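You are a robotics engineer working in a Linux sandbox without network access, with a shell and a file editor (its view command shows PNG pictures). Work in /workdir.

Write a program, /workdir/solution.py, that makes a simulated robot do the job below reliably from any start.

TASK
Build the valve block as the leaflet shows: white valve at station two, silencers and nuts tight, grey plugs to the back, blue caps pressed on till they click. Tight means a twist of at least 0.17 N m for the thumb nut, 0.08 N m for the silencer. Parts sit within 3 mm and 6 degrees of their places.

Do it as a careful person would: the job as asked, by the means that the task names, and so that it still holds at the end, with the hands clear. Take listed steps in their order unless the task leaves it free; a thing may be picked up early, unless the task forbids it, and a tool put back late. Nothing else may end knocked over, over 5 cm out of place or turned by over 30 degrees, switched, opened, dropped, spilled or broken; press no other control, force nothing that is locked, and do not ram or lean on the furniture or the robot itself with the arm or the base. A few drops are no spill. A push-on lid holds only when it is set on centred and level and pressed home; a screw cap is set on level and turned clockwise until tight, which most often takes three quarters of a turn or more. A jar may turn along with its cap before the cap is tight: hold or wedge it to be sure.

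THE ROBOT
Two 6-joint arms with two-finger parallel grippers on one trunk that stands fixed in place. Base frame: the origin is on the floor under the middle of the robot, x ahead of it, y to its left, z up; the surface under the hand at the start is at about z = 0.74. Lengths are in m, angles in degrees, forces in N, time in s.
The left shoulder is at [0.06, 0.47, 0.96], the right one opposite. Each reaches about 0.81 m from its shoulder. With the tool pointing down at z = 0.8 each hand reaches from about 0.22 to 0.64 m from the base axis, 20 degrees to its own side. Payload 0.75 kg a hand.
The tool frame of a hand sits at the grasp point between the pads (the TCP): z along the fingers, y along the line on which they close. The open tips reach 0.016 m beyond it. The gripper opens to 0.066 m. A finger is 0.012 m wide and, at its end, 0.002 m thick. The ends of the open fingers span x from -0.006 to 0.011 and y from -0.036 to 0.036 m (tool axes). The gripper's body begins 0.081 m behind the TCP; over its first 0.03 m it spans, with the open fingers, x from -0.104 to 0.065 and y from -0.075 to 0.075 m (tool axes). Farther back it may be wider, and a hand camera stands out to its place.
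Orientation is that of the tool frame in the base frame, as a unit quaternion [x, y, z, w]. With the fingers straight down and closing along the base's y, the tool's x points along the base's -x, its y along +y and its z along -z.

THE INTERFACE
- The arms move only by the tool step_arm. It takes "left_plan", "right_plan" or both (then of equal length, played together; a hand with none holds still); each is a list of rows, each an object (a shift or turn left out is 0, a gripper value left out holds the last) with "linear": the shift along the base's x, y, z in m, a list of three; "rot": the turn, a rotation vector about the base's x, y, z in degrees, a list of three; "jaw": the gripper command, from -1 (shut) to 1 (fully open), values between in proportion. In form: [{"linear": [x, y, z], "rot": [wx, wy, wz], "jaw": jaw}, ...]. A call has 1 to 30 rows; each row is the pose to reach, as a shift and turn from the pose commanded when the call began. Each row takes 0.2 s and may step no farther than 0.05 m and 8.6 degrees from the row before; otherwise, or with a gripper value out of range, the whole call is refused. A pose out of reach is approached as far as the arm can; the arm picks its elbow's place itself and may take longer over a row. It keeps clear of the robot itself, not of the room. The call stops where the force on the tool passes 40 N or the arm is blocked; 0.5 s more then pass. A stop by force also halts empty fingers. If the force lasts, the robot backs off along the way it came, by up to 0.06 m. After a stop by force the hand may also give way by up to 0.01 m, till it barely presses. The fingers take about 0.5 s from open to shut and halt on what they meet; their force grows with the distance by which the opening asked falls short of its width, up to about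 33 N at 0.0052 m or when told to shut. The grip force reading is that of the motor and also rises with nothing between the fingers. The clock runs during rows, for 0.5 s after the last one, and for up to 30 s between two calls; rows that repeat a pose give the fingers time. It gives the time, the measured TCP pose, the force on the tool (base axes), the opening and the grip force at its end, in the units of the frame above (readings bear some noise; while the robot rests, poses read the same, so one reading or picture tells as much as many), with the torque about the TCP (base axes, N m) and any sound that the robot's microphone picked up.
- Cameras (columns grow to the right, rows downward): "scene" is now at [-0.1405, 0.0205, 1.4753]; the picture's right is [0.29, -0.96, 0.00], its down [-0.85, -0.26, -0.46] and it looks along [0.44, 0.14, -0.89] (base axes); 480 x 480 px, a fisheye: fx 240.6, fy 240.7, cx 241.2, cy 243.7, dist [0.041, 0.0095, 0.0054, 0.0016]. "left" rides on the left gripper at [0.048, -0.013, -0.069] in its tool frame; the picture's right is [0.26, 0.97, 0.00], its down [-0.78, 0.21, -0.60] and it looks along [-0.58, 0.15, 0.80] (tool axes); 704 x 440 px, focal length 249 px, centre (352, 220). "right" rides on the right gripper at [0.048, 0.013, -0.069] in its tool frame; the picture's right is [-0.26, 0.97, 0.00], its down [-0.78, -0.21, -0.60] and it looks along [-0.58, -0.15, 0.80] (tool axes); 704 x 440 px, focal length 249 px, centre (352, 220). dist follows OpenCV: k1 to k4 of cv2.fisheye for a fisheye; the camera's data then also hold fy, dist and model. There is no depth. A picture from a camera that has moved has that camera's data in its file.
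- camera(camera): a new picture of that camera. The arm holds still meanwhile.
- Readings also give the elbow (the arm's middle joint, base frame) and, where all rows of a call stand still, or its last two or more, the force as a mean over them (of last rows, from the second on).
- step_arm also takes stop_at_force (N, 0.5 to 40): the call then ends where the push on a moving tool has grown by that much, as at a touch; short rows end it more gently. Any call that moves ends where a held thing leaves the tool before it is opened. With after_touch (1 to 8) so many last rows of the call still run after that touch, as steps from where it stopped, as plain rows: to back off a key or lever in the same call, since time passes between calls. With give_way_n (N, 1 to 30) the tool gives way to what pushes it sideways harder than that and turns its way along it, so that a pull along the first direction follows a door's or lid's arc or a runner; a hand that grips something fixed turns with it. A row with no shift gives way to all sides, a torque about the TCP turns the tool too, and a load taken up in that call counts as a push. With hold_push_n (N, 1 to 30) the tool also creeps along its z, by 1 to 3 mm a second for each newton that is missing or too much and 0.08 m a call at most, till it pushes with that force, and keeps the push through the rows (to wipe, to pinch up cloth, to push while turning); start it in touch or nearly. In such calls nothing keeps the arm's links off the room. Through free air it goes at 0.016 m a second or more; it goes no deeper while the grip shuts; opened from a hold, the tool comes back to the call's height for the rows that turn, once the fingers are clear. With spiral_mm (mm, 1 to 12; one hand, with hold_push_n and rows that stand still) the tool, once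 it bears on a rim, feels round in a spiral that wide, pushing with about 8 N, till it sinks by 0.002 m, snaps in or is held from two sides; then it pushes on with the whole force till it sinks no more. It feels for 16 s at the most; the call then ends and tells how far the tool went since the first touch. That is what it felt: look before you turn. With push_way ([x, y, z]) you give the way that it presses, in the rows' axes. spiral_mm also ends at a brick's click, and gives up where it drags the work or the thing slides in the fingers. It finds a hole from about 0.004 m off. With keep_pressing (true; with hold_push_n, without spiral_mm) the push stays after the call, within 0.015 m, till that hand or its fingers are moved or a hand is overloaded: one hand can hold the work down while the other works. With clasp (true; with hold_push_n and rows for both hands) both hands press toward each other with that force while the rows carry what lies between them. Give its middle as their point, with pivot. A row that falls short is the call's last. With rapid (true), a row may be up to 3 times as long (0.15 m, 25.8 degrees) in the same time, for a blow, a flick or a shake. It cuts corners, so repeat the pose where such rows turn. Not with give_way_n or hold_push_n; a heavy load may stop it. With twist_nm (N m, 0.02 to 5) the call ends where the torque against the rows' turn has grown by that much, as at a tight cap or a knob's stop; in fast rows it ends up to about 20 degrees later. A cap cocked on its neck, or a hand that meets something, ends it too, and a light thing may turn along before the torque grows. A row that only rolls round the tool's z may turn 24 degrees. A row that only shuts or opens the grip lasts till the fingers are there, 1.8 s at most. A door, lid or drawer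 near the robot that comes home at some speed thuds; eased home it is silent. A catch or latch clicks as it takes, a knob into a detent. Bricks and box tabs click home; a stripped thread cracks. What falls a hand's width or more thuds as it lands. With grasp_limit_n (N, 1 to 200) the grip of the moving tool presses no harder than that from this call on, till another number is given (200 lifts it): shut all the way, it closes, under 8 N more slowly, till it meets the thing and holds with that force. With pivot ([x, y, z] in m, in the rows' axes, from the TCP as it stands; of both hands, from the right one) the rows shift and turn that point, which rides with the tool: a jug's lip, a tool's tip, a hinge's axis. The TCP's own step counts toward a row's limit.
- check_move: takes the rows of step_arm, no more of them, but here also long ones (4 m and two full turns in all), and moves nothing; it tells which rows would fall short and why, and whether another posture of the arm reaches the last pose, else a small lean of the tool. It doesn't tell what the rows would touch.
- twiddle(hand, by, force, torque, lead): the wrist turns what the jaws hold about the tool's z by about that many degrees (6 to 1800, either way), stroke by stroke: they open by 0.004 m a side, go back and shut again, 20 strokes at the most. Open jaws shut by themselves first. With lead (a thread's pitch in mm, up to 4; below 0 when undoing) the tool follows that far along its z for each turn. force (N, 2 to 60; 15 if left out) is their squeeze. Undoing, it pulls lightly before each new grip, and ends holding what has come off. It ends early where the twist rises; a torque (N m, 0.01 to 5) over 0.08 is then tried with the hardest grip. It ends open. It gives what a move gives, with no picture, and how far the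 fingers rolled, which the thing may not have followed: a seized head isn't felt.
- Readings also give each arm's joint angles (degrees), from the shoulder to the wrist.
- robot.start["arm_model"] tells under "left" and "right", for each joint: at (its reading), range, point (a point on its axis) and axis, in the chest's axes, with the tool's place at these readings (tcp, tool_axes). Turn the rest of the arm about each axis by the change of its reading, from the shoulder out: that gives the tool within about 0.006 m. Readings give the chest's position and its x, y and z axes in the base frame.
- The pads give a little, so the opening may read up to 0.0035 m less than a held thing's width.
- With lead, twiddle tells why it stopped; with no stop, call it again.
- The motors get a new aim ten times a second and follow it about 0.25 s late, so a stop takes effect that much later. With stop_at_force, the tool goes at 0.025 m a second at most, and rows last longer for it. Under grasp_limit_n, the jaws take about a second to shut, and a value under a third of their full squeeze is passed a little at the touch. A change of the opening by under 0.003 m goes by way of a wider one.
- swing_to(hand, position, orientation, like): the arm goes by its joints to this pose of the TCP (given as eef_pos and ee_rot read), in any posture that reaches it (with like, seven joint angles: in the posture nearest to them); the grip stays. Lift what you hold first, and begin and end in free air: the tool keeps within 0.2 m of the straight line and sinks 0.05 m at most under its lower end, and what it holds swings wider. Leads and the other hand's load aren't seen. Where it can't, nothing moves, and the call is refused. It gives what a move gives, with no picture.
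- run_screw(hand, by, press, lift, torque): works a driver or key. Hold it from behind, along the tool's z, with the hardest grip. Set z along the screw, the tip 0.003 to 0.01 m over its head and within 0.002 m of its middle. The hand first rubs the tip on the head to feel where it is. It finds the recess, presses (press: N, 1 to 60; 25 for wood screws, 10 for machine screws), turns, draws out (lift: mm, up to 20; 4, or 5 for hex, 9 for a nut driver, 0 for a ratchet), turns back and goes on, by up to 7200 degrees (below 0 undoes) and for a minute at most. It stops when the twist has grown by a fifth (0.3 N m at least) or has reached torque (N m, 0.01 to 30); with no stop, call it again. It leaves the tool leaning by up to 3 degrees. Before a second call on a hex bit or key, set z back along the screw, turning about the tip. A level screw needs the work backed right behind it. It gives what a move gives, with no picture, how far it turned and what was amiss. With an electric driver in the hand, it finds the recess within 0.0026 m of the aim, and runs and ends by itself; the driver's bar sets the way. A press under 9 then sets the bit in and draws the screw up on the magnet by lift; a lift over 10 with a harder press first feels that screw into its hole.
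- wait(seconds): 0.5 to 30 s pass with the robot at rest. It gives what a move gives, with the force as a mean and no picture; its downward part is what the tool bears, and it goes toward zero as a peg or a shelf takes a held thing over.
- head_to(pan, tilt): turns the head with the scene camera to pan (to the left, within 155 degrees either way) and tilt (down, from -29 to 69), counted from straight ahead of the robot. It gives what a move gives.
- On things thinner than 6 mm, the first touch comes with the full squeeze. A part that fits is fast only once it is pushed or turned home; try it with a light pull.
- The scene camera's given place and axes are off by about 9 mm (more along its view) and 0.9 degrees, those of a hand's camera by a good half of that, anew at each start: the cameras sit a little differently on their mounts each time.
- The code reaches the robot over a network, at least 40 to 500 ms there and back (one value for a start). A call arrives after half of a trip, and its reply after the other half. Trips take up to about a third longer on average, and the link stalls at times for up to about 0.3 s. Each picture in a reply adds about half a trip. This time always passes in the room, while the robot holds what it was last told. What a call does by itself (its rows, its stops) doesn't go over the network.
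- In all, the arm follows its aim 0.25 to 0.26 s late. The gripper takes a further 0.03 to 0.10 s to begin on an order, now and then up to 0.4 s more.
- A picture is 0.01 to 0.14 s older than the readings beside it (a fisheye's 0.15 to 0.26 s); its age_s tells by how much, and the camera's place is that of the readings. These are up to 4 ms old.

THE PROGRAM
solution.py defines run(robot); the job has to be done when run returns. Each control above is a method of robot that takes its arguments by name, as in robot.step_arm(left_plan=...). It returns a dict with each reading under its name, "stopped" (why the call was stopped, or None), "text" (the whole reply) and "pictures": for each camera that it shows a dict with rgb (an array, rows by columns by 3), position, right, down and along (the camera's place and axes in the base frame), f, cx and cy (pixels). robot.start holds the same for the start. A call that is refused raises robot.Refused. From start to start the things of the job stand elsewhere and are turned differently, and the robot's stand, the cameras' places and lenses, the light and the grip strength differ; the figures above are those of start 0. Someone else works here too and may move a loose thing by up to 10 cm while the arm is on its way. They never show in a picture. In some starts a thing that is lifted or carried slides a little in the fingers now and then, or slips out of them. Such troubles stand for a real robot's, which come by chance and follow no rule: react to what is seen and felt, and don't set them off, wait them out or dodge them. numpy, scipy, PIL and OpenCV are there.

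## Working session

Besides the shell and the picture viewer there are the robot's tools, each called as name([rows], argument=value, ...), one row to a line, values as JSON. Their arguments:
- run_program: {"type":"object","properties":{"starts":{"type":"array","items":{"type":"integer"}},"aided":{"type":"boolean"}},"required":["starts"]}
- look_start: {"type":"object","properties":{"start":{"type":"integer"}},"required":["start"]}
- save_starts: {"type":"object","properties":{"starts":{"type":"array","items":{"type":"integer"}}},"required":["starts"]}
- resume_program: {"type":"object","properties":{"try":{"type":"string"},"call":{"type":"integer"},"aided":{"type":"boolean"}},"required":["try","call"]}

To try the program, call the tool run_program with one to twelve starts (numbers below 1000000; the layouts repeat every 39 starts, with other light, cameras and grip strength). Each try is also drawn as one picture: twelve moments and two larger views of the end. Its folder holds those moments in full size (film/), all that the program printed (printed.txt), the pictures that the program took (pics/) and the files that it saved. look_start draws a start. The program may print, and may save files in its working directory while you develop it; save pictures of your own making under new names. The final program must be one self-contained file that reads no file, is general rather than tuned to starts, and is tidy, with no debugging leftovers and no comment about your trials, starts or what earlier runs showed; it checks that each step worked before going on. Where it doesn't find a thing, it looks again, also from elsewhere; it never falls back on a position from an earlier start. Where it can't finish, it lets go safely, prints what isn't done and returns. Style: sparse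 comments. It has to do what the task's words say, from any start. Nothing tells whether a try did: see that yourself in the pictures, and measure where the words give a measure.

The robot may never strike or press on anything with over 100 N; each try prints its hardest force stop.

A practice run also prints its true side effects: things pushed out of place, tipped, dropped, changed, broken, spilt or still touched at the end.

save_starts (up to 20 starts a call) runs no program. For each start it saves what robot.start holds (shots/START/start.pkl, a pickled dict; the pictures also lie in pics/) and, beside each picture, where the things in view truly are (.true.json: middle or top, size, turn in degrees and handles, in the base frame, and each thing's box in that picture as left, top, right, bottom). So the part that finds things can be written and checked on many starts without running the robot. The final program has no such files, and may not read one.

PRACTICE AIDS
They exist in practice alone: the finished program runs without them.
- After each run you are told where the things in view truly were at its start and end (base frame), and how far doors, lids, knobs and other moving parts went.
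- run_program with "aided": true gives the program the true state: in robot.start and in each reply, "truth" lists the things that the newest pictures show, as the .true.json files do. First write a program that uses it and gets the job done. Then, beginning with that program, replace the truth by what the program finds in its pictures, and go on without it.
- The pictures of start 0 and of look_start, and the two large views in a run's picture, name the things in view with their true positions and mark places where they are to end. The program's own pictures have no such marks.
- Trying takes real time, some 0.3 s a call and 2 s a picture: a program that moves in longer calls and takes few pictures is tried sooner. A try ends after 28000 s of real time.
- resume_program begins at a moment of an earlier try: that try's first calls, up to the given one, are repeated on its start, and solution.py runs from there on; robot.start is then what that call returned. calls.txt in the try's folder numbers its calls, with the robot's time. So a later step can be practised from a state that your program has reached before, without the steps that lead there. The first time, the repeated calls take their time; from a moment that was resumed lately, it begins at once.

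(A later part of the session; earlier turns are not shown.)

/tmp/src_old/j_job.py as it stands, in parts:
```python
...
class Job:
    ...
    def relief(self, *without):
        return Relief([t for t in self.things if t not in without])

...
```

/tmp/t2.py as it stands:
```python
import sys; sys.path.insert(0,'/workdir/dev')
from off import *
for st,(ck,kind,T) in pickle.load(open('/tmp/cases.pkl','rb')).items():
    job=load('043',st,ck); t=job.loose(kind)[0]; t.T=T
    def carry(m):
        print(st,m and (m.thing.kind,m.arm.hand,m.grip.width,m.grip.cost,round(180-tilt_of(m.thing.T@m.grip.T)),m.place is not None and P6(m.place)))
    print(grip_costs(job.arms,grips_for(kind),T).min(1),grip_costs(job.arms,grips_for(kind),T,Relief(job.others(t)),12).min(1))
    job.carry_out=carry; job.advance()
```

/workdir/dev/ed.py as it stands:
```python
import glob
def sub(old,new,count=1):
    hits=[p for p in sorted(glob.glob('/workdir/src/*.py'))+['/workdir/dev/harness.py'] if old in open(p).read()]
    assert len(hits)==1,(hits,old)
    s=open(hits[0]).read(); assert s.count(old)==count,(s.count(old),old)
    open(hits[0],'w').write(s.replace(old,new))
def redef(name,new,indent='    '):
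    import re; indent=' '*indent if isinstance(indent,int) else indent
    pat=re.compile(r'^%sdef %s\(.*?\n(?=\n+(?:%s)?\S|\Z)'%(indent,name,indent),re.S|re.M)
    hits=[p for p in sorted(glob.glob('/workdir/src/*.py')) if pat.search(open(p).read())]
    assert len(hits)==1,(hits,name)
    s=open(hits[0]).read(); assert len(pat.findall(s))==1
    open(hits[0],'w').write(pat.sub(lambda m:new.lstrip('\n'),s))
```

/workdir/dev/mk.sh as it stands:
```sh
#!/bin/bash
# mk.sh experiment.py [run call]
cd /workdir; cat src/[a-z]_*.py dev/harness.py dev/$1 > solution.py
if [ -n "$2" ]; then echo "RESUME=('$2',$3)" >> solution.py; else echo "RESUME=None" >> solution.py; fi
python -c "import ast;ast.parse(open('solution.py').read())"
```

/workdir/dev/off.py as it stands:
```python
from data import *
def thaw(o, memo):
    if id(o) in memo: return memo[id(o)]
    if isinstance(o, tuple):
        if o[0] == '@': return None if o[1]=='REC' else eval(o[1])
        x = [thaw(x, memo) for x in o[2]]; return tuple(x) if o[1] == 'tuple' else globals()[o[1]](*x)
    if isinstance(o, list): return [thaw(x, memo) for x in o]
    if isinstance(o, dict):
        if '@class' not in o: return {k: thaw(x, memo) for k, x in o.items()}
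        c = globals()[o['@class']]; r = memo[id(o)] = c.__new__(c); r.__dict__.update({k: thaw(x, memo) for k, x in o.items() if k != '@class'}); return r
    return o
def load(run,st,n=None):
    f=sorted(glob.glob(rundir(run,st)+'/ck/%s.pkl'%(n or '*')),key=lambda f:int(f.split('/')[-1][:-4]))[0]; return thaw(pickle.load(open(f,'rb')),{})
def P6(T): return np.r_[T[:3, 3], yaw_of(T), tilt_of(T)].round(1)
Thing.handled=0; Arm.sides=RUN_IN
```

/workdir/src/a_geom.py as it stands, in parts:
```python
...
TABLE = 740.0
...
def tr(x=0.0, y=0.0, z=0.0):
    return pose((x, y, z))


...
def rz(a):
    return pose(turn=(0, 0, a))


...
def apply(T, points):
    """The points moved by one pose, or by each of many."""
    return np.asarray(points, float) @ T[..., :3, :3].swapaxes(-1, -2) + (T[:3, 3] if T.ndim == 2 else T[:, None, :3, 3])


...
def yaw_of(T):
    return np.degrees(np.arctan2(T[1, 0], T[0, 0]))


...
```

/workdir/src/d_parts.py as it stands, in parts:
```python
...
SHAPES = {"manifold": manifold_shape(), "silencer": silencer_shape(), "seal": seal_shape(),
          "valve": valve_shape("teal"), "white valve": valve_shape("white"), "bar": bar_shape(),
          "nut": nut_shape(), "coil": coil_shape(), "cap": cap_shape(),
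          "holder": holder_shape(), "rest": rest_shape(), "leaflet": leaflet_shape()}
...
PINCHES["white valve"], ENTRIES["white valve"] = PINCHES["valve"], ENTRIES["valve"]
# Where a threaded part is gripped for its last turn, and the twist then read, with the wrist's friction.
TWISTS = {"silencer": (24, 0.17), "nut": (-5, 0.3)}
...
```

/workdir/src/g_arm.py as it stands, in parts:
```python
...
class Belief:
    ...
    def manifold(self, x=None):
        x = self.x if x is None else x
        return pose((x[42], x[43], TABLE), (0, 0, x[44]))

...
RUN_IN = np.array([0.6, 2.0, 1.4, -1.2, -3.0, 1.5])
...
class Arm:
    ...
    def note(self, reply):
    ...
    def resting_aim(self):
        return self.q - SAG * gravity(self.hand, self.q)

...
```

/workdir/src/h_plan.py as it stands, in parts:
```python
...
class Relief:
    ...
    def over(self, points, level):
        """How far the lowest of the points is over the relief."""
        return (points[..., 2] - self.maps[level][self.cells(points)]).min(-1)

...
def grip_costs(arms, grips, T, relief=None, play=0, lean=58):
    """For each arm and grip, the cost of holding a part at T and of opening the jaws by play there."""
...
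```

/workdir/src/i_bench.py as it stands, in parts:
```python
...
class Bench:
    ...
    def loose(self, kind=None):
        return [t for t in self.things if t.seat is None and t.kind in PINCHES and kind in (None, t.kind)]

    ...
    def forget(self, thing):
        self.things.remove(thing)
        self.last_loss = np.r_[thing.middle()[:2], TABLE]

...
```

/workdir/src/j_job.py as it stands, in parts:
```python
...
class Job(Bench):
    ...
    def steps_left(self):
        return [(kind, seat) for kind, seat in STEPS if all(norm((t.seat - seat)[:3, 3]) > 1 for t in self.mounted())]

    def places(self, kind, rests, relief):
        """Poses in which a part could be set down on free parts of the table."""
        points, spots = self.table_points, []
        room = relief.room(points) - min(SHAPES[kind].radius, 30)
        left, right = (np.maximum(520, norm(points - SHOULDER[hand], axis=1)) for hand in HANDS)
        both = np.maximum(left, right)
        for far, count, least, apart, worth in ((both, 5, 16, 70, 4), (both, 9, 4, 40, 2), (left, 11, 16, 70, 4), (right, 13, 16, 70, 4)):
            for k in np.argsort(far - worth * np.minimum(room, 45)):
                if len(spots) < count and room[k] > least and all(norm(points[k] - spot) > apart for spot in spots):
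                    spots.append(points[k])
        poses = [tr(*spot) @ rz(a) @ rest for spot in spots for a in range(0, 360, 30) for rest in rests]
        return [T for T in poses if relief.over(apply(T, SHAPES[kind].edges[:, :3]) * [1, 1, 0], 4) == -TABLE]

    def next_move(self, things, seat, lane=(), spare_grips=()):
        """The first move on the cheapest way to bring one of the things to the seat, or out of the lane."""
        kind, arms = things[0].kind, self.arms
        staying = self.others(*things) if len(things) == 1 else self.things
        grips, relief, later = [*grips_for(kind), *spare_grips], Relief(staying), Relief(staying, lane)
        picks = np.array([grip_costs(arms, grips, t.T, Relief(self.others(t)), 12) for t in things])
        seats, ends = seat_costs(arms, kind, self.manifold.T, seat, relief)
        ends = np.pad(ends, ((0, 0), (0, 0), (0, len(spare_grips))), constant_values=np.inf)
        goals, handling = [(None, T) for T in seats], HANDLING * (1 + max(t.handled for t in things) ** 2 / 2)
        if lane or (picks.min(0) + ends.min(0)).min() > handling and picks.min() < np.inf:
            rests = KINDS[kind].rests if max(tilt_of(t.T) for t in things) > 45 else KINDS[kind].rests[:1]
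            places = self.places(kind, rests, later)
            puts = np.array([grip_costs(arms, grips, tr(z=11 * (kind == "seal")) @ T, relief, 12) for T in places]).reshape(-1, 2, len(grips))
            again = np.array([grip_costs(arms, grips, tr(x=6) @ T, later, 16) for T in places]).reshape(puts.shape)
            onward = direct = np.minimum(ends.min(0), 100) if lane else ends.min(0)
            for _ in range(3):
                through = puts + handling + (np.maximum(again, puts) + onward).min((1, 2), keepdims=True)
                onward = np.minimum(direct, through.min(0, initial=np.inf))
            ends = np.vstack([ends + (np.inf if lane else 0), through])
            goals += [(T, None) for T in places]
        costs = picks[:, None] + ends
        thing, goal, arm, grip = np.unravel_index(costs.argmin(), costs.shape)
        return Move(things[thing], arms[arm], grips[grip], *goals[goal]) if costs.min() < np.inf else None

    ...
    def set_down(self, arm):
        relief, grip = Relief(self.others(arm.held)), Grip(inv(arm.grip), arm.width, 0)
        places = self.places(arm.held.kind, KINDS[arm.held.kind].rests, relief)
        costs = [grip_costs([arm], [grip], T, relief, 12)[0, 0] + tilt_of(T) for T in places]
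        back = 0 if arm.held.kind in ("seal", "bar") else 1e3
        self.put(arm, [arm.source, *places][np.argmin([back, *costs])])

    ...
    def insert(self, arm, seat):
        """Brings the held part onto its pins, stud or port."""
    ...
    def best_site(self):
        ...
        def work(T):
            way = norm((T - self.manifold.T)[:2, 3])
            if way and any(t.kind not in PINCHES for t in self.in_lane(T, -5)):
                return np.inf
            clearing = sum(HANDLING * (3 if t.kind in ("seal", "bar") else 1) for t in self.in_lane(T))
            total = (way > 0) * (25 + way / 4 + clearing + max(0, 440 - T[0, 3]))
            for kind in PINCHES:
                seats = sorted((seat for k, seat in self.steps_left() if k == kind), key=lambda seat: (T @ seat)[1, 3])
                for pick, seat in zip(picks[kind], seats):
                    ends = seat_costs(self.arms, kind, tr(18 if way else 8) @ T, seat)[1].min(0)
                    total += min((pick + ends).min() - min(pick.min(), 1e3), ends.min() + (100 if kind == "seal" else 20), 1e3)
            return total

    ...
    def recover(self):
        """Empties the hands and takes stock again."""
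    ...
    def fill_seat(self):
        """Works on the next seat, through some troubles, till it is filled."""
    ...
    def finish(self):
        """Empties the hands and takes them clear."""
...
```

View /tmp/a.png

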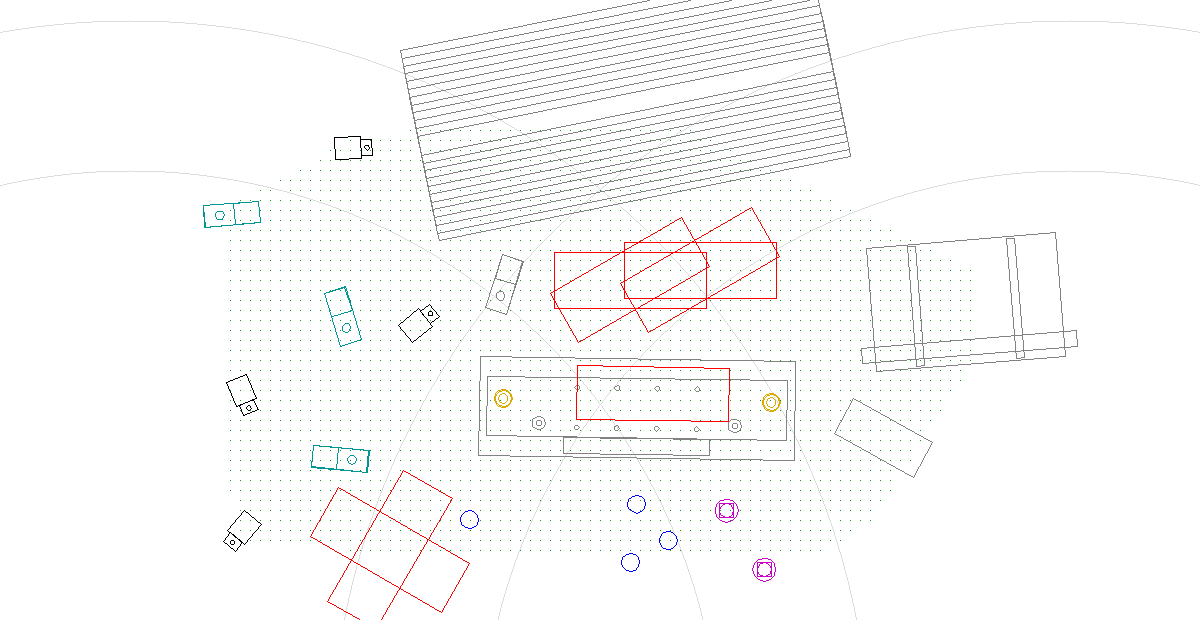

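```bash
cd /workdir/dev; cat > /tmp/e.py <<'E'
import sys; sys.path.insert(0,'/workdir/dev')
from ed import *
sub('''        return [T for T in poses if relief.over(apply(T, SHAPES[kind].edges[:, :3]) * [1, 1, 0], 4) == -TABLE]
''','''        ribs = [tr(*t.T[:2, 3], TABLE + 15) @ rz(yaw_of(t.T) + a) @ tr(y=y) for t in self.things
                for a in (0, 180) for y in (-28, 28) if t.kind == "rest" and kind in LONG]
        return [T for level, lot in ((TABLE, poses), (TABLE + 20, ribs)) for T in lot
                if relief.over(apply(T, SHAPES[kind].edges[:, :3]) * [1, 1, 0], 4) >= -level]
''')
sub('''"""Poses in which a part could be set down on free parts of the table."""''','''"""Poses in which a part could be set down on free parts of the table or the rest."""''')
sub('''            puts = np.array([grip_costs(arms, grips, tr(z=11 * (kind == "seal")) @ T, relief, 12) for T in places]).reshape(-1, 2, len(grips))
''','''            puts = np.min([[grip_costs(arms, grips, tr(z=fall) @ T, relief, 12) + fall for T in places]
                           for fall in ((0, 11, 24) if kind == "seal" else [0])], axis=0).reshape(-1, 2, len(grips))
''')
sub('''        back = 0 if arm.held.kind in ("seal", "bar") else 1e3
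''','''        back = 0 if arm.held.kind in LONG and arm.source[2, 3] < TABLE + 22 else 1e3
''')
sub('''(3 if t.kind in ("seal", "bar") else 1)''','''(3 if t.kind in LONG else 1)''')
sub('''# Where a threaded part is gripped''','''LONG = ("seal", "bar")
# Where a threaded part is gripped''')
E
python /tmp/e.py; time timeout 300 python /tmp/t2.py; (timeout 550 python plansim.py "[20,14,8,27]" 1 0.1 > /tmp/p1.txt 2>&1 &) ; timeout 520 python plansim.py "[16,28,20,5]" 2 0.1; cat /tmp/p1.txt
```

```text
[27.16 24.83] [inf inf]
47 ('seal', 'right', 55, np.float64(25.0), 7, array([ 545.7, -363.5,  755. ,  -85.4,    0. ]))
[1.33 2.76] [1.33 2.76]
53 ('seal', 'left', 56, 0.0, 8, False)
[6.29 3.22] [6.29 3.22]
28 ('valve', 'right', 56, 2, 34, False)
16 [487, -127, -89] 154s whi cap cap cap !nut[350, -158, 0] nut DRAG73 sil !sil[376, 99, 180] sil sil sil:r52>35 sil:r40>52 sea=r0 !val[500, 326, 0] val=l22 val val:l52>52 coi coi coi=r30 coi:l30>30 !cap[277, -144, 180] cap cap:l37>52 cap=r38
28 [482, 39, -88] 100s cap cap cap DRAG52 !coi[577, 54, 90] coi sil sea=r15 val=l23 coi=l38 !cap[553, 399, 180] cap !cap[408, 303, 180] cap cap:l37>52 cap=l37
20 [500, -89, -87] 50s sil:r47>45 cap cap cap DRAG73 sil sea=r0 whi=l30 val val nut coi=r22 coi coi=r30
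5 [480, -34, -88] 39s sil !sil[345, -3, 0] sea=r15 whi=l23 val val nut coi=l23 coi=l30 coi coi !coi[284, 20, 0]
20 [500, -89, -87] 138s sil:r47>45 !cap[390, 45, 180] cap cap cap DRAG73 sil sea=r0 whi=l30 val=l30 !val[417, 235, 90] val:l38>52 !val[536, 6, 90] val:l30>30 val:l37>52 val=r22 nut coi=r22 coi coi=r30 cap !cap[339, -143, 90] cap cap cap=r37
14 [591, 26, -93] 78s cap cap cap cap coi coi nut nut DRAG170 sil sea=r8 !val[690, 280, 90] val=l37 nut coi !cap[440, 261, 90] !cap[413, 262, 180] cap cap cap=l37 cap:l37>52 cap=l37
8 [421, -37, -91] 98s sil sea=r0 whi val val !val[326, 7, 90] val !val[586, -215, 0] nut !nut[243, -215, 90] nut:l52>37 !nut[292, 75, 180] nut:l37>52 nut:l52>37 coi coi cap=r22
real	0m15.601s
user	0m14.438s
sys	0m1.160s
```

```bash
cd /workdir/dev; cat > ex2.py <<'E'
def main(job):
    # resume right after a loss, from the checkpoint before it
    for a in job.arms: a.note(REC.start); a.aim = a.resting_aim(); a.sides = RUN_IN
    kind, seat = job.steps_left()[0]
    t = job.next_move(job.loose(kind), seat).thing; t.T = job.manifold.T @ seat; job.forget(t)
    job.recover(); job.fill_seat(); job.finish()
E
./mk.sh ex2.py 043_start47 252; sed -n 262,268p ../runs/043_start47/calls.txt | cut -c1-150
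```

```text
262 475.6 s step_arm
263 477.3 s step_arm
264 481.8 s step_arm
265 482.9 s step_arm
266 486.4 s step_arm
267 487.6 s step_arm
268 487.8 s camera
```

resume_program(try="043_start47", call=264, aided=true)

```text
start 47: the program ran to its end; ended at 628 s after 73 calls; force stops 0; side effects: none; picture: runs/044_start47/film.png
truly, at the start (base frame, m): valve manifold middle [0.412, -0.043, 0.785], turned -92.0 degrees; seal plate middle [0.529, -0.37, 0.757], turned -86.0 degrees; clamp bar middle [0.46, -0.375, 0.76], turned -86.0 degrees; solenoid valve middle [0.498, 0.251, 0.772], turned 105.0 degrees; valve coil middle [0.485, 0.175, 0.754], turned -140.0 degrees; solenoid valve middle [0.526, 0.091, 0.772], turned 73.0 degrees; valve coil middle [0.414, 0.352, 0.754], turned 113.0 degrees; solenoid valve middle [0.351, 0.255, 0.772], turned 174.0 degrees; valve coil middle [0.278, 0.354, 0.754], turned 50.0 degrees; solenoid valve middle [0.595, 0.364, 0.772], turned 6.0 degrees; valve coil middle [0.662, 0.242, 0.754], turned -177.0 degrees; coil cap middle [0.293, 0.127, 0.746], turned -172.0 degrees; coil cap middle [0.247, -0.035, 0.746], turned 103.0 degrees; coil cap middle [0.27, -0.072, 0.746], turned 100.0 degrees; coil cap middle [0.306, -0.042, 0.746], turned 92.0 degrees; thumb nut middle [0.299, -0.131, 0.747], turned -33.0 degrees
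truly, at the end (base frame, m): valve manifold middle [0.399, -0.042, 0.785], turned -91.0 degrees; seal plate middle [0.399, -0.042, 0.772], turned -91.0 degrees; clamp bar middle [0.461, -0.375, 0.76], turned -86.0 degrees; solenoid valve middle [0.498, 0.251, 0.772], turned 105.0 degrees; valve coil middle [0.485, 0.175, 0.754], turned -140.0 degrees; solenoid valve middle [0.526, 0.091, 0.772], turned 73.0 degrees; valve coil middle [0.414, 0.352, 0.754], turned 113.0 degrees; solenoid valve middle [0.351, 0.255, 0.772], turned 174.0 degrees; valve coil middle [0.278, 0.354, 0.754], turned 50.0 degrees; solenoid valve middle [0.595, 0.364, 0.772], turned 6.0 degrees; valve coil middle [0.662, 0.242, 0.754], turned -177.0 degrees; ribbed rest middle [0.506, -0.372, 0.747], turned -86.0 degrees; silencer holder middle [0.369, -0.289, 0.747], turned -120.0 degrees
```

```bash
cd /workdir; ls; ls src dev; wc -l src/*; cat dev/mk.sh; ls runs 2>/dev/null | tail -20
```

```text
dev
pics
runs
shots
solution.py
src
src_bak7
start0
dev:
arm0.py
c_kin_old.py
cal1.pkl
cal1.py
cal2.py
cal3.py
cal4.py
cal5.py
calls.py
cals.pkl
chk.py
col.py
data.py
det.py
det2.py
dims.py
ed.py
ex1.py
ex2.py
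ex3.py
ex_common.py
fing.py
fit0.py
fr.py
fr2.py
g.sh
harness.py
hunt.py
jac.py
kin0.py
lay.py
leaflets.pkl
lib.py
ls.py
man.py
mk.sh
mont.py
mv.py
o.sh
off.py
ov.py
ovl.py
parts0.py
plansim.py
r.sh
reach.py
rec.py
sc.py
show.py
slips.py
st.py
t1.py
top.py
zoom.py

src:
a_geom.py
b_shape.py
c_kin.py
d_parts.py
e_vision.py
f_find.py
g_arm.py
h_plan.py
i_bench.py
j_job.py
k_run.py
   110 src/a_geom.py
   140 src/b_shape.py
    44 src/c_kin.py
   157 src/d_parts.py
   209 src/e_vision.py
   229 src/f_find.py
   280 src/g_arm.py
   124 src/h_plan.py
   278 src/i_bench.py
   446 src/j_job.py
    10 src/k_run.py
  2027 total
#!/bin/bash
# mk.sh experiment.py [run call]
cd /workdir; cat src/[a-z]_*.py dev/harness.py dev/$1 > solution.py
if [ -n "$2" ]; then echo "RESUME=('$2',$3)" >> solution.py; else echo "RESUME=None" >> solution.py; fi
python -c "import ast;ast.parse(open('solution.py').read())"
042_start47
042_start53
042_start55
042_start56
042_start58
042_start59
042_start66
043_start22
043_start26
043_start28
043_start36
043_start37
043_start47
043_start53
043_start55
043_start56
043_start58
043_start59
043_start66
044_start47
```

```bash
cd /workdir; cat src/a_geom.py src/b_shape.py src/c_kin.py src/d_parts.py
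```

```text
"""Builds the valve block with two arms. Lengths are in mm, angles in degrees."""
import collections
import contextlib
import functools
import itertools
import operator

import cv2
import numpy as np
from scipy.optimize import lsq_linear
from scipy.spatial import ConvexHull
from scipy.spatial.transform import Rotation

HANDS = ("left", "right")
TABLE = 740.0
UP = np.array([0.0, 0.0, 1.0])
norm = np.linalg.norm


class Trouble(Exception):
    """A step didn't work."""


# ---------------------------------------------------------------- poses

def pose(shift=(0, 0, 0), turn=(0, 0, 0)):
    T = np.eye(4)
    T[:3, :3] = cv2.Rodrigues(np.radians(np.asarray(turn, float)))[0]
    T[:3, 3] = shift
    return T


def tr(x=0.0, y=0.0, z=0.0):
    return pose((x, y, z))


def rx(a):
    return pose(turn=(a, 0, 0))


def ry(a):
    return pose(turn=(0, a, 0))


def rz(a):
    return pose(turn=(0, 0, a))


def inv(T):
    out = np.eye(4)
    out[:3, :3] = T[:3, :3].T
    out[:3, 3] = -T[:3, 3] @ T[:3, :3]
    return out


def apply(T, points):
    """The points moved by one pose, or by each of many."""
    return np.asarray(points, float) @ T[..., :3, :3].swapaxes(-1, -2) + (T[:3, 3] if T.ndim == 2 else T[:, None, :3, 3])


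def yawed(point, yaw):
    return pose(point, (0, 0, yaw)) @ pose(-np.asarray(point))


def turn_of(T):
    return Rotation.from_matrix(T[:3, :3]).as_rotvec(degrees=True)


def twist_of(T):
    return np.r_[T[:3, 3], turn_of(T)]


def yaw_of(T):
    return np.degrees(np.arctan2(T[1, 0], T[0, 0]))


def tilt_of(T):
    return np.degrees(np.arccos(np.clip(T[2, 2], -1, 1)))


def wrap(a, period=360.0):
    return (a + period / 2) % period - period / 2


def unit(v):
    v = np.asarray(v, float)
    return v / np.maximum(norm(v, axis=-1, keepdims=True), 1e-9)


def dot(a, b):
    return np.einsum("...k,...k", a, b)


def lattice(*axes):
    return np.array(list(itertools.product(*axes)), float)


def spread(*sigmas):
    return np.diag(np.square(np.array(sigmas, float)))


def about(frame, cov):
    """The covariance of a shift and turn in the given frame, as seen from the frame outside it."""
    R = frame[:3, :3]
    A = np.block([[R, np.radians(np.cross(frame[:3, 3], R.T).T)], [0 * R, R]])
    return A @ cov @ A.T


DOWN = ry(180)


# ---------------------------------------------------------------- shapes

# Ranges of blueness, greenness and brightness, on a log scale and counted from the mat's.
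COLOURS = {"mat": (-0.06, 0.06, -0.04, 0.04, -0.6, 0.3), "teal": (0.08, 1, 0.16, 1, -1.3, 0.6),
           "blue": (0.45, 2, -0.2, 0.18, -1.4, 0.6), "red": (-2, -0.65, -1, -0.13, -1.2, 0.5),
           "brass": (-2, -0.55, 0.08, 0.5, -1.3, 0.7), "black": (-0.35, 0.1, -0.06, 0.05, -3, -0.45),
           "white": (-0.5, -0.2, -0.05, 0.05, 0.05, 1.2), "grey": (-0.5, -0.12, -0.05, 0.07, -0.7, 1),
           "slate": (-0.28, -0.1, -0.05, 0.02, -1.2, 0.15)}


def thinned(rows, most):
    return rows[np.arange(len(rows)) * 0.618034 % 1 * len(rows) < most]


class Shape:
    """Convex solids, with points on their edges and coloured points on their faces."""

    def __init__(self, spacing=2.0):
        self.spacing = spacing
        self.hulls, self.corners, self.barrels = [], [], []
        self.edges = np.zeros((0, 14))  # point, tangent, two face normals, polarity, weight
        self.skin = np.zeros((0, 8))  # point, normal, area, colour

    def solid(self, corners):
        corners = np.asarray(corners, float)
        self.corners.append(corners)
        self.hulls.append(np.unique(ConvexHull(corners).equations.round(5), axis=0))
        self.points = np.vstack(self.corners)
        self.middle = (self.points.min(0) + self.points.max(0)) / 2
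        self.radius = norm(self.points - self.middle, axis=1).max()
        return self

    def edge(self, points, tangent, one, other, polarity=0, weight=1.0):
        columns = [np.broadcast_to(c, points.shape) for c in (points, unit(tangent), one, other)]
        columns.append(np.tile([polarity, weight], (len(points), 1)))
        if weight:
            self.edges = np.vstack([self.edges, np.hstack(columns)])
        return self

    def paint(self, points, normal, area, colour):
        if colour:
            same = np.tile([area / len(points), list(COLOURS).index(colour)], (len(points), 1))
            self.skin = np.vstack([self.skin, np.c_[points, np.broadcast_to(normal, points.shape), same]])

    def steps(self, length, least=2):
        n = max(least, round(length / self.spacing))
        return (np.arange(n)[:, None] + 0.5) / n

    def line(self, a, b, one, other, polarity=0, weight=1.0):
        a, b = np.asarray(a, float), np.asarray(b, float)
        return self.edge(a + self.steps(norm(b - a)) * (b - a), b - a, one, other, polarity, weight)

    def patch(self, corner, u, v, colour):
        grid = [corner + s * u + t * v for s in self.steps(norm(u) / 2.5, 1) for t in self.steps(norm(v) / 2.5, 1)]
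        self.paint(np.array(grid), unit(np.cross(u, v)), norm(np.cross(u, v)), colour)

    def box(self, xs, ys, zs, colour, top=1.0, sides=1.0, foot=0.5):
        ring = np.array([[xs[i], ys[j], zs[0]] for i, j in ((0, 0), (1, 0), (1, 1), (0, 1))], float)
        rise = UP * (zs[1] - zs[0])
        out = unit(np.cross(np.roll(ring, -1, 0) - ring, UP))
        for i, (a, b) in enumerate(zip(ring, np.roll(ring, -1, 0))):
            self.line(a + rise, b + rise, UP, out[i], 0, top)
            self.line(a, b, -UP, out[i], 0, foot)
            self.line(a, a + rise, out[i - 1], out[i], 0, sides)
            self.patch(a, b - a, rise, colour)
        self.patch(ring[0] + rise, ring[1] - ring[0], ring[3] - ring[0], colour)
        self.patch(ring[0], ring[3] - ring[0], ring[1] - ring[0], colour)
        return self.solid(np.vstack([ring, ring + rise]))

    def spokes(self, radius):
        a = 2 * np.pi * self.steps(2 * np.pi * radius, 12)
        return np.hstack([np.cos(a), np.sin(a), 0 * a])

    def hole(self, centre, radius, polarity=1, weight=1.0, face=UP):
        out = self.spokes(radius)
        return self.edge(centre + radius * out, np.cross(face, out), face, face, polarity, weight)

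    def barrel(self, xy, radius, zs, colour, top=1.0, sides=1.0, foot=0.5):
        out = self.spokes(radius)
        low, high = (np.r_[xy, z] + radius * out for z in zs)
        self.edge(high, np.cross(UP, out), UP, out, 0, top)
        self.edge(low, np.cross(UP, out), -UP, out, 0, foot)
        if sides:
            self.barrels.append((np.array(xy, float), radius, zs[0] + self.steps(zs[1] - zs[0]) * (zs[1] - zs[0]), sides))
        levels = self.steps((zs[1] - zs[0]) / 2.5, 1)
        for t in levels:
            self.paint((low + t * (high - low))[::2], out[::2], 6.3 * radius * (zs[1] - zs[0]) / len(levels), colour)
        for rim, face in ((high, UP), (low, -UP)):
            self.paint((rim - 0.35 * radius * out)[::2], face, 3.1 * radius ** 2, colour)
        a = np.radians(np.arange(0, 360, 30))
        return self.solid([[xy[0] + radius * np.cos(t), xy[1] + radius * np.sin(t), z] for t in a for z in zs])

    def join(self, other, T):
        """Takes in another shape, which stands upright at T."""
        def moved(rows, vectors):
            out = rows.copy()
            out[:, :3 * vectors] = (rows[:, :3 * vectors].reshape(-1, 3) @ T[:3, :3].T).reshape(len(rows), -1)
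            return out + np.r_[T[:3, 3], np.zeros(rows.shape[1] - 3)]

        self.edges, self.skin = np.vstack([self.edges, moved(other.edges, 4)]), np.vstack([self.skin, moved(other.skin, 2)])
        self.barrels += [(apply(T, (*xy, 0))[:2], radius, zs + T[2, 3], weight) for xy, radius, zs, weight in other.barrels]
        for corners in other.corners:
            self.solid(apply(T, corners))
        return self

    def free_way(self, eye, points):
        """How much of the way from the eye to each point lies before the solids."""
        way = np.ones(len(points))
        for planes in self.hulls:
            start = (planes[:, :3] @ eye + planes[:, 3] + 0.3)[:, None]
            slope = planes[:, :3] @ (points - eye).T
            t = -start / np.where(np.abs(slope) < 1e-9, 1e-9, slope)
            enters, leaves = np.where(slope < 0, t, 0).max(0), np.where(slope >= 0, t, 1).min(0)
            way = np.where(enters < np.minimum(leaves, way), enters, way)
        return way

    def hides(self, eye, points):
        return self.free_way(eye, points) < 1

    def outline(self, eye, most=9999):
        """The edge points that the eye sees, with the silhouettes of the round solids."""
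        sight = unit(eye - self.edges[:, :3])
        facing = np.maximum((sight * self.edges[:, 6:9]).sum(1), (sight * self.edges[:, 9:12]).sum(1))
        rows = [self.edges[facing > 0.05]]
        for xy, radius, heights, weight in self.barrels:
            d = eye[:2] - xy
            if norm(d) > 1.2 * radius:
                for a in np.arctan2(d[1], d[0]) + np.array([-1, 1]) * np.arccos(radius / norm(d)):
                    row = np.r_[xy + radius * np.array([np.cos(a), np.sin(a)]), 0, UP, UP, UP, 0, weight]
                    rows.append(row + heights * np.eye(14)[2])
        rows = thinned(np.vstack(rows), most)
        return rows[~self.hides(eye, rows[:, :3])]

    def face(self, eye, most):
        """The skin points that the eye sees, each with the area that it sees of it."""
        skin = thinned(self.skin, 4 * most)
        skin[:, 6] *= (unit(eye - skin[:, :3]) * skin[:, 3:6]).sum(1)
        skin = skin[skin[:, 6] > 0]
        return skin[~self.hides(eye, skin[:, :3])]


# ---------------------------------------------------------------- kinematics

SHOULDER = {"left": np.array([60.0, 470.0, 960.0]), "right": np.array([60.0, -470.0, 960.0])}
UPPER_ARM, FOREARM, HAND, CRANK = 305.9, 300.0, 199.8, 11.27
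JOINT_LOW = np.array([-170, -100, 28, -170, 8, -172])
JOINT_HIGH = np.array([170, 68, 170, 170, 123, 172])


def chain(hand, q):
    """The tool's pose, and a point and the direction of each joint's axis."""
    T, points, axes = pose(SHOULDER[hand]), [], []
    for angle, k, length in zip(q + np.array([0, CRANK, -CRANK, 0, 0, 0]), (2, 1, 1, 2, 1, 2),
                                (0, UPPER_ARM, FOREARM, 0, HAND, 0)):
        points.append(T[:3, 3])
        axes.append(T[:3, k])
        T = T @ (rz(angle) if k == 2 else ry(angle)) @ tr(z=length)
    return T, np.array(points), np.array(axes)


def forward(hand, q):
    return chain(hand, q)[0]


def backward(hand, T):
    """Joint angles for one pose or many; the elbow comes out straight where it is too far."""
    w = T[..., :3, 3] - HAND * T[..., :3, 2] - SHOULDER[hand]
    d = np.clip(norm(w, axis=-1), 50, UPPER_ARM + FOREARM - 1e-6)
    waist = np.arctan2(w[..., 1], w[..., 0])
    bend = np.arccos((d * d - UPPER_ARM ** 2 - FOREARM ** 2) / (2 * UPPER_ARM * FOREARM))
    lift = np.arccos(unit(w)[..., 2]) - np.arccos((d * d + UPPER_ARM ** 2 - FOREARM ** 2) / (2 * d * UPPER_ARM))
    x, y, z = np.moveaxis(T[..., :3, :3], (-2, -1), (0, 1))
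    x, y = np.cos(waist) * x + np.sin(waist) * y, np.cos(waist) * y - np.sin(waist) * x
    x, z = np.cos(lift + bend) * x - np.sin(lift + bend) * z, np.sin(lift + bend) * x + np.cos(lift + bend) * z
    wrist = np.arctan2(y[2], x[2]), np.arccos(np.clip(z[2], -1, 1)), np.arctan2(z[1], -z[0])
    return np.degrees(np.stack([waist, lift, bend, *wrist], -1)) - [0, CRANK, -CRANK, 0, 0, 0]


def strain(q):
    """What a posture costs: more with the elbow nearly straight or a joint near its end."""
    room = np.minimum(q - JOINT_LOW, JOINT_HIGH - q)
    cost = (np.maximum(0, 1 - room / (10, 3, 32, 80, 20, 22)) ** 2).sum(-1) * 14 + abs(q[..., 5]) / 200
    return np.where(room.min(-1) > 0, cost, np.inf)


# ---------------------------------------------------------------- the parts

STATIONS = (-60, -20, 20, 60)
PORTS = ((-134, 8), (134, 8))
STUDS = ((-98, -16), (98, -16))
DECK, STEM_Y = 30, 12


def manifold_shape():
    s = Shape(4.0).box((-157.8, 157.8), (-49.8, 49.8), (0, 6), "grey", sides=0)
    s.box((-149.8, 149.8), (-29.8, 29.8), (6, DECK), "grey")
    s.solid(list(itertools.product((-73, 73), (-46, -30), (9, 19))))
    s.spacing = 1.5
    for x in STATIONS:
        for y in (-10, 0, 10):
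            s.hole((x, y, DECK), 2.5)
        for y in (-20, 20):
            s.barrel((x, y), 2.4, (DECK, 39.3), None, 0.3, 0.3, 0.3)
    for port, stud in zip(PORTS, STUDS):
        s.hole((*port, DECK), 4.9)
        s.barrel(stud, 6.8, (DECK, 69), None, 0.2, 0.2, 0.2).barrel(stud, 2.8, (69, 90.6), None)
    return s


def silencer_shape():
    s = Shape(1.5).barrel((0, 0), 4.7, (0, 7), "brass", top=0).barrel((0, 0), 9, (7, 12), "brass", 0.1, 0.1, 0.1)
    return s.barrel((0, 0), 8.05, (12, 36), "brass").hole((0, 0, 38), 6.5, 0)


def seal_shape():
    s = Shape(3.0).box((-76, 76), (-28, 28), (0, 4), "red", sides=0)
    s.spacing = 1.5
    for x, y in itertools.product(STATIONS, range(-20, 21, 10)):
        s.hole((x, y, 4), 2.55, 0)
    return s


def valve_shape(colour):
    s = Shape().box((-10.9, 10.9), (-27.8, 27.8), (0, 9.7), None, top=0.6)
    s.box((-10.85, 10.85), (-27.7, 27.7), (9.7, 31.1), colour, foot=0)
    s.box((-10.6, 10.6), (-27.6, -3), (31.8, 34.5), colour, sides=0, foot=0.2)
    s.spacing = 1.3
    return s.barrel((0, STEM_Y), 4.4, (32, 63.4), None, sides=0.5, foot=0.2).hole((0, STEM_Y, 65), 3.5, 0, 0.5)


def bar_shape():
    s = Shape(3.0).box((-107.9, 107.9), (-7.9, 7.9), (0, 10), "grey")
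    s.spacing = 1.0
    return s.hole((-98, 0, 10), 3.45, 0).hole((98, 0, 10), 3.45, 0)


def nut_shape():
    s = Shape(1.5).barrel((0, 0), 11.65, (4.5, 12.6), None, 0.3, 0.6, 0.3).hole((0, 0, 14), 10.7, 0)
    s.barrel((0, 0), 7, (0, 3.6), None, 0, 0.3, 2).hole((0, 0, 3.6), 10.7, 0, 0.5, -UP)
    for z, face in ((14, UP), (0, -UP)):
        s.paint(np.vstack([r * s.spokes(r) + z * UP for r in (5.5, 8.5)]), face, 330, "grey")
    s.paint(11.7 * s.spokes(6) + 8 * UP, s.spokes(6), 60, "grey")
    s.spacing = 0.7
    return s.hole((0, 0, 14), 3.15).hole((0, 0, 0), 3.5, face=-UP).solid(lattice((-7, 7), (-7, 7), (3, 14)))


def coil_shape():
    s = Shape().box((-11, 11), (-13, 13), (0, 27.8), "black").box((-8, 8), (13, 24.2), (9.2, 23.8), "grey")
    s.spacing = 1.2
    s.hole((0, 0, 27.8), 4.85).hole((0, 0, 0), 4.85, face=-UP)
    return s.barrel((0, 19.1), 2.2, (23.8, 25.5), None, 0.5, 0, 0)


def cap_shape():
    s = Shape(1.5).barrel((0, 0), 8.9, (0.5, 11.2), "blue", top=0.5).hole((0, 0, 12), 8.35, 0)
    s.paint(np.array([[0, 0, 12.0]]), UP, 100, "blue")
    return s.hole((0, 0, 0), 4.5, 0, 2, -UP)


def holder_shape():
    s = Shape(3.0).box((-45, 45), (-20, 20), (0, 14), "slate")
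    s.spacing = 1.5
    return s.hole((-22, 0, 14), 6.2).hole((22, 0, 14), 6.2)


def rest_shape():
    s = Shape(4.0).box((-95, 95), (-62, 62), (0, 3), "grey", sides=0, foot=0)
    for x in (-50, 50):
        s.box((x - 4, x + 4), (-60, 60), (3, 15), None, sides=0)
    return s


def leaflet_shape():
    s = Shape(8.0)
    for low in range(0, 264, 22):
        s.solid([(x, side * (97 - 0.36 * z), z) for x in (-210, 210) for side in (-1, 1) for z in (low, low + 22)])
    sheet, face = [(-210, -2, 264), (-210, -97, 0), (210, -97, 0), (210, -2, 264)], unit((0, -1, 0.36))
    for a, b in zip(sheet, sheet[1:]):
        s.line(a, b, face, face)
    return s


SHAPES = {"manifold": manifold_shape(), "silencer": silencer_shape(), "seal": seal_shape(),
          "valve": valve_shape("teal"), "white valve": valve_shape("white"), "bar": bar_shape(),
          "nut": nut_shape(), "coil": coil_shape(), "cap": cap_shape(),
          "holder": holder_shape(), "rest": rest_shape(), "leaflet": leaflet_shape()}


class Kind:
    """A kind of thing: its colour, the turn after which it looks the same, and how it can lie."""

    def __init__(self, name, colour, period, turns=(), levels=(0,)):
        self.colour, self.period, self.levels = colour, period, levels
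        shape = SHAPES[name]
        self.rests = [tr(*-apply(R, shape.middle)[:2], -apply(R, shape.points)[:, 2].min()) @ R for R in turns]
        self.rests.insert(0, tr(*-shape.middle[:2]))


SIDES = [ry(90), ry(-90), rx(90), rx(-90)]
KINDS = {row[0]: Kind(*row) for row in (
    ("seal", "red", 180, [], (0, 15)), ("rest", "grey", 180), ("bar", "grey", 180), ("valve", "teal", 360, SIDES),
    ("white valve", "white", 360, SIDES), ("silencer", "brass", 0, [rx(92), rx(180)]), ("holder", "slate", 180),
    ("cap", "blue", 0, [rx(90), rx(180)]), ("coil", "black", 360, SIDES + [rx(180)]), ("nut", "grey", 0, [rx(90), rx(180)]))}
# Where a part is pinched: a frame between the pads, which close along its y, the width there and a cost.
PINCHES = {"silencer": [(tr(z=27), 16, 0)], "bar": [(tr(z=5), 16, 0)], "nut": [(tr(z=7), 24, 0)],
           "seal": [(tr(x, 0, 0.5 - abs(a) / 2) @ rx(a), 56, 2 * abs(a) + abs(x) / 4) for x in (0, 28, -28) for a in (0, 3, -3, 10, -10)],
           "valve": [(tr(0, -4, 24) @ rz(90), 22, 0), (tr(z=22), 56, 2)], "cap": [(tr(z=6), 18, 0)],
           "coil": [(tr(z=16) @ rz(90), 22, 0), (tr(0, 5.5, 16), 37, 2)]}
# How far over its seat a part meets its pin, stud or port, and how low it must sink to be on it.
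ENTRIES = {"silencer": (7, 5.7), "seal": (10, 6), "valve": (6, 3.5), "bar": (22, 11), "nut": (12, 9),
           "coil": (35, 11), "cap": (7, 6)}
PINCHES["white valve"], ENTRIES["white valve"] = PINCHES["valve"], ENTRIES["valve"]
LONG = ("seal", "bar")
# Where a threaded part is gripped for its last turn, and the twist then read, with the wrist's friction.
TWISTS = {"silencer": (24, 0.17), "nut": (-5, 0.3)}

# The leaflet's steps: each part and its seat in the manifold's frame.
STEPS = ([("silencer", tr(*xy, 23)) for xy in PORTS]
         + [("seal", tr(z=DECK))]
         + [("white valve" if x == STATIONS[1] else "valve", tr(x, 0, 34)) for x in STATIONS]
         + [("bar", tr(0, -16, 69))]
         + [("nut", tr(*xy, 79)) for xy in STUDS]
         + [("coil", tr(x, STEM_Y, 64)) for x in STATIONS]
         + [("cap", tr(x, STEM_Y, 92)) for x in STATIONS])
COUNTS = collections.Counter([kind for kind, _ in STEPS] + ["rest", "holder"])


def headings(kind, rest, step):
    """Yaws at about that step, without those that look alike."""
    period = KINDS[kind].period if abs(rest[2, 2]) > 0.9 else 360
    return np.linspace(0, period, max(1, round(period / step)), endpoint=False)


class Thing:
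    def __init__(self, kind, T, score=0.0):
        self.kind, self.shape, self.T, self.score = kind, SHAPES[kind], T, score
        self.seat, self.handled = None, 0

    def middle(self):
        return apply(self.T, self.shape.middle)
```

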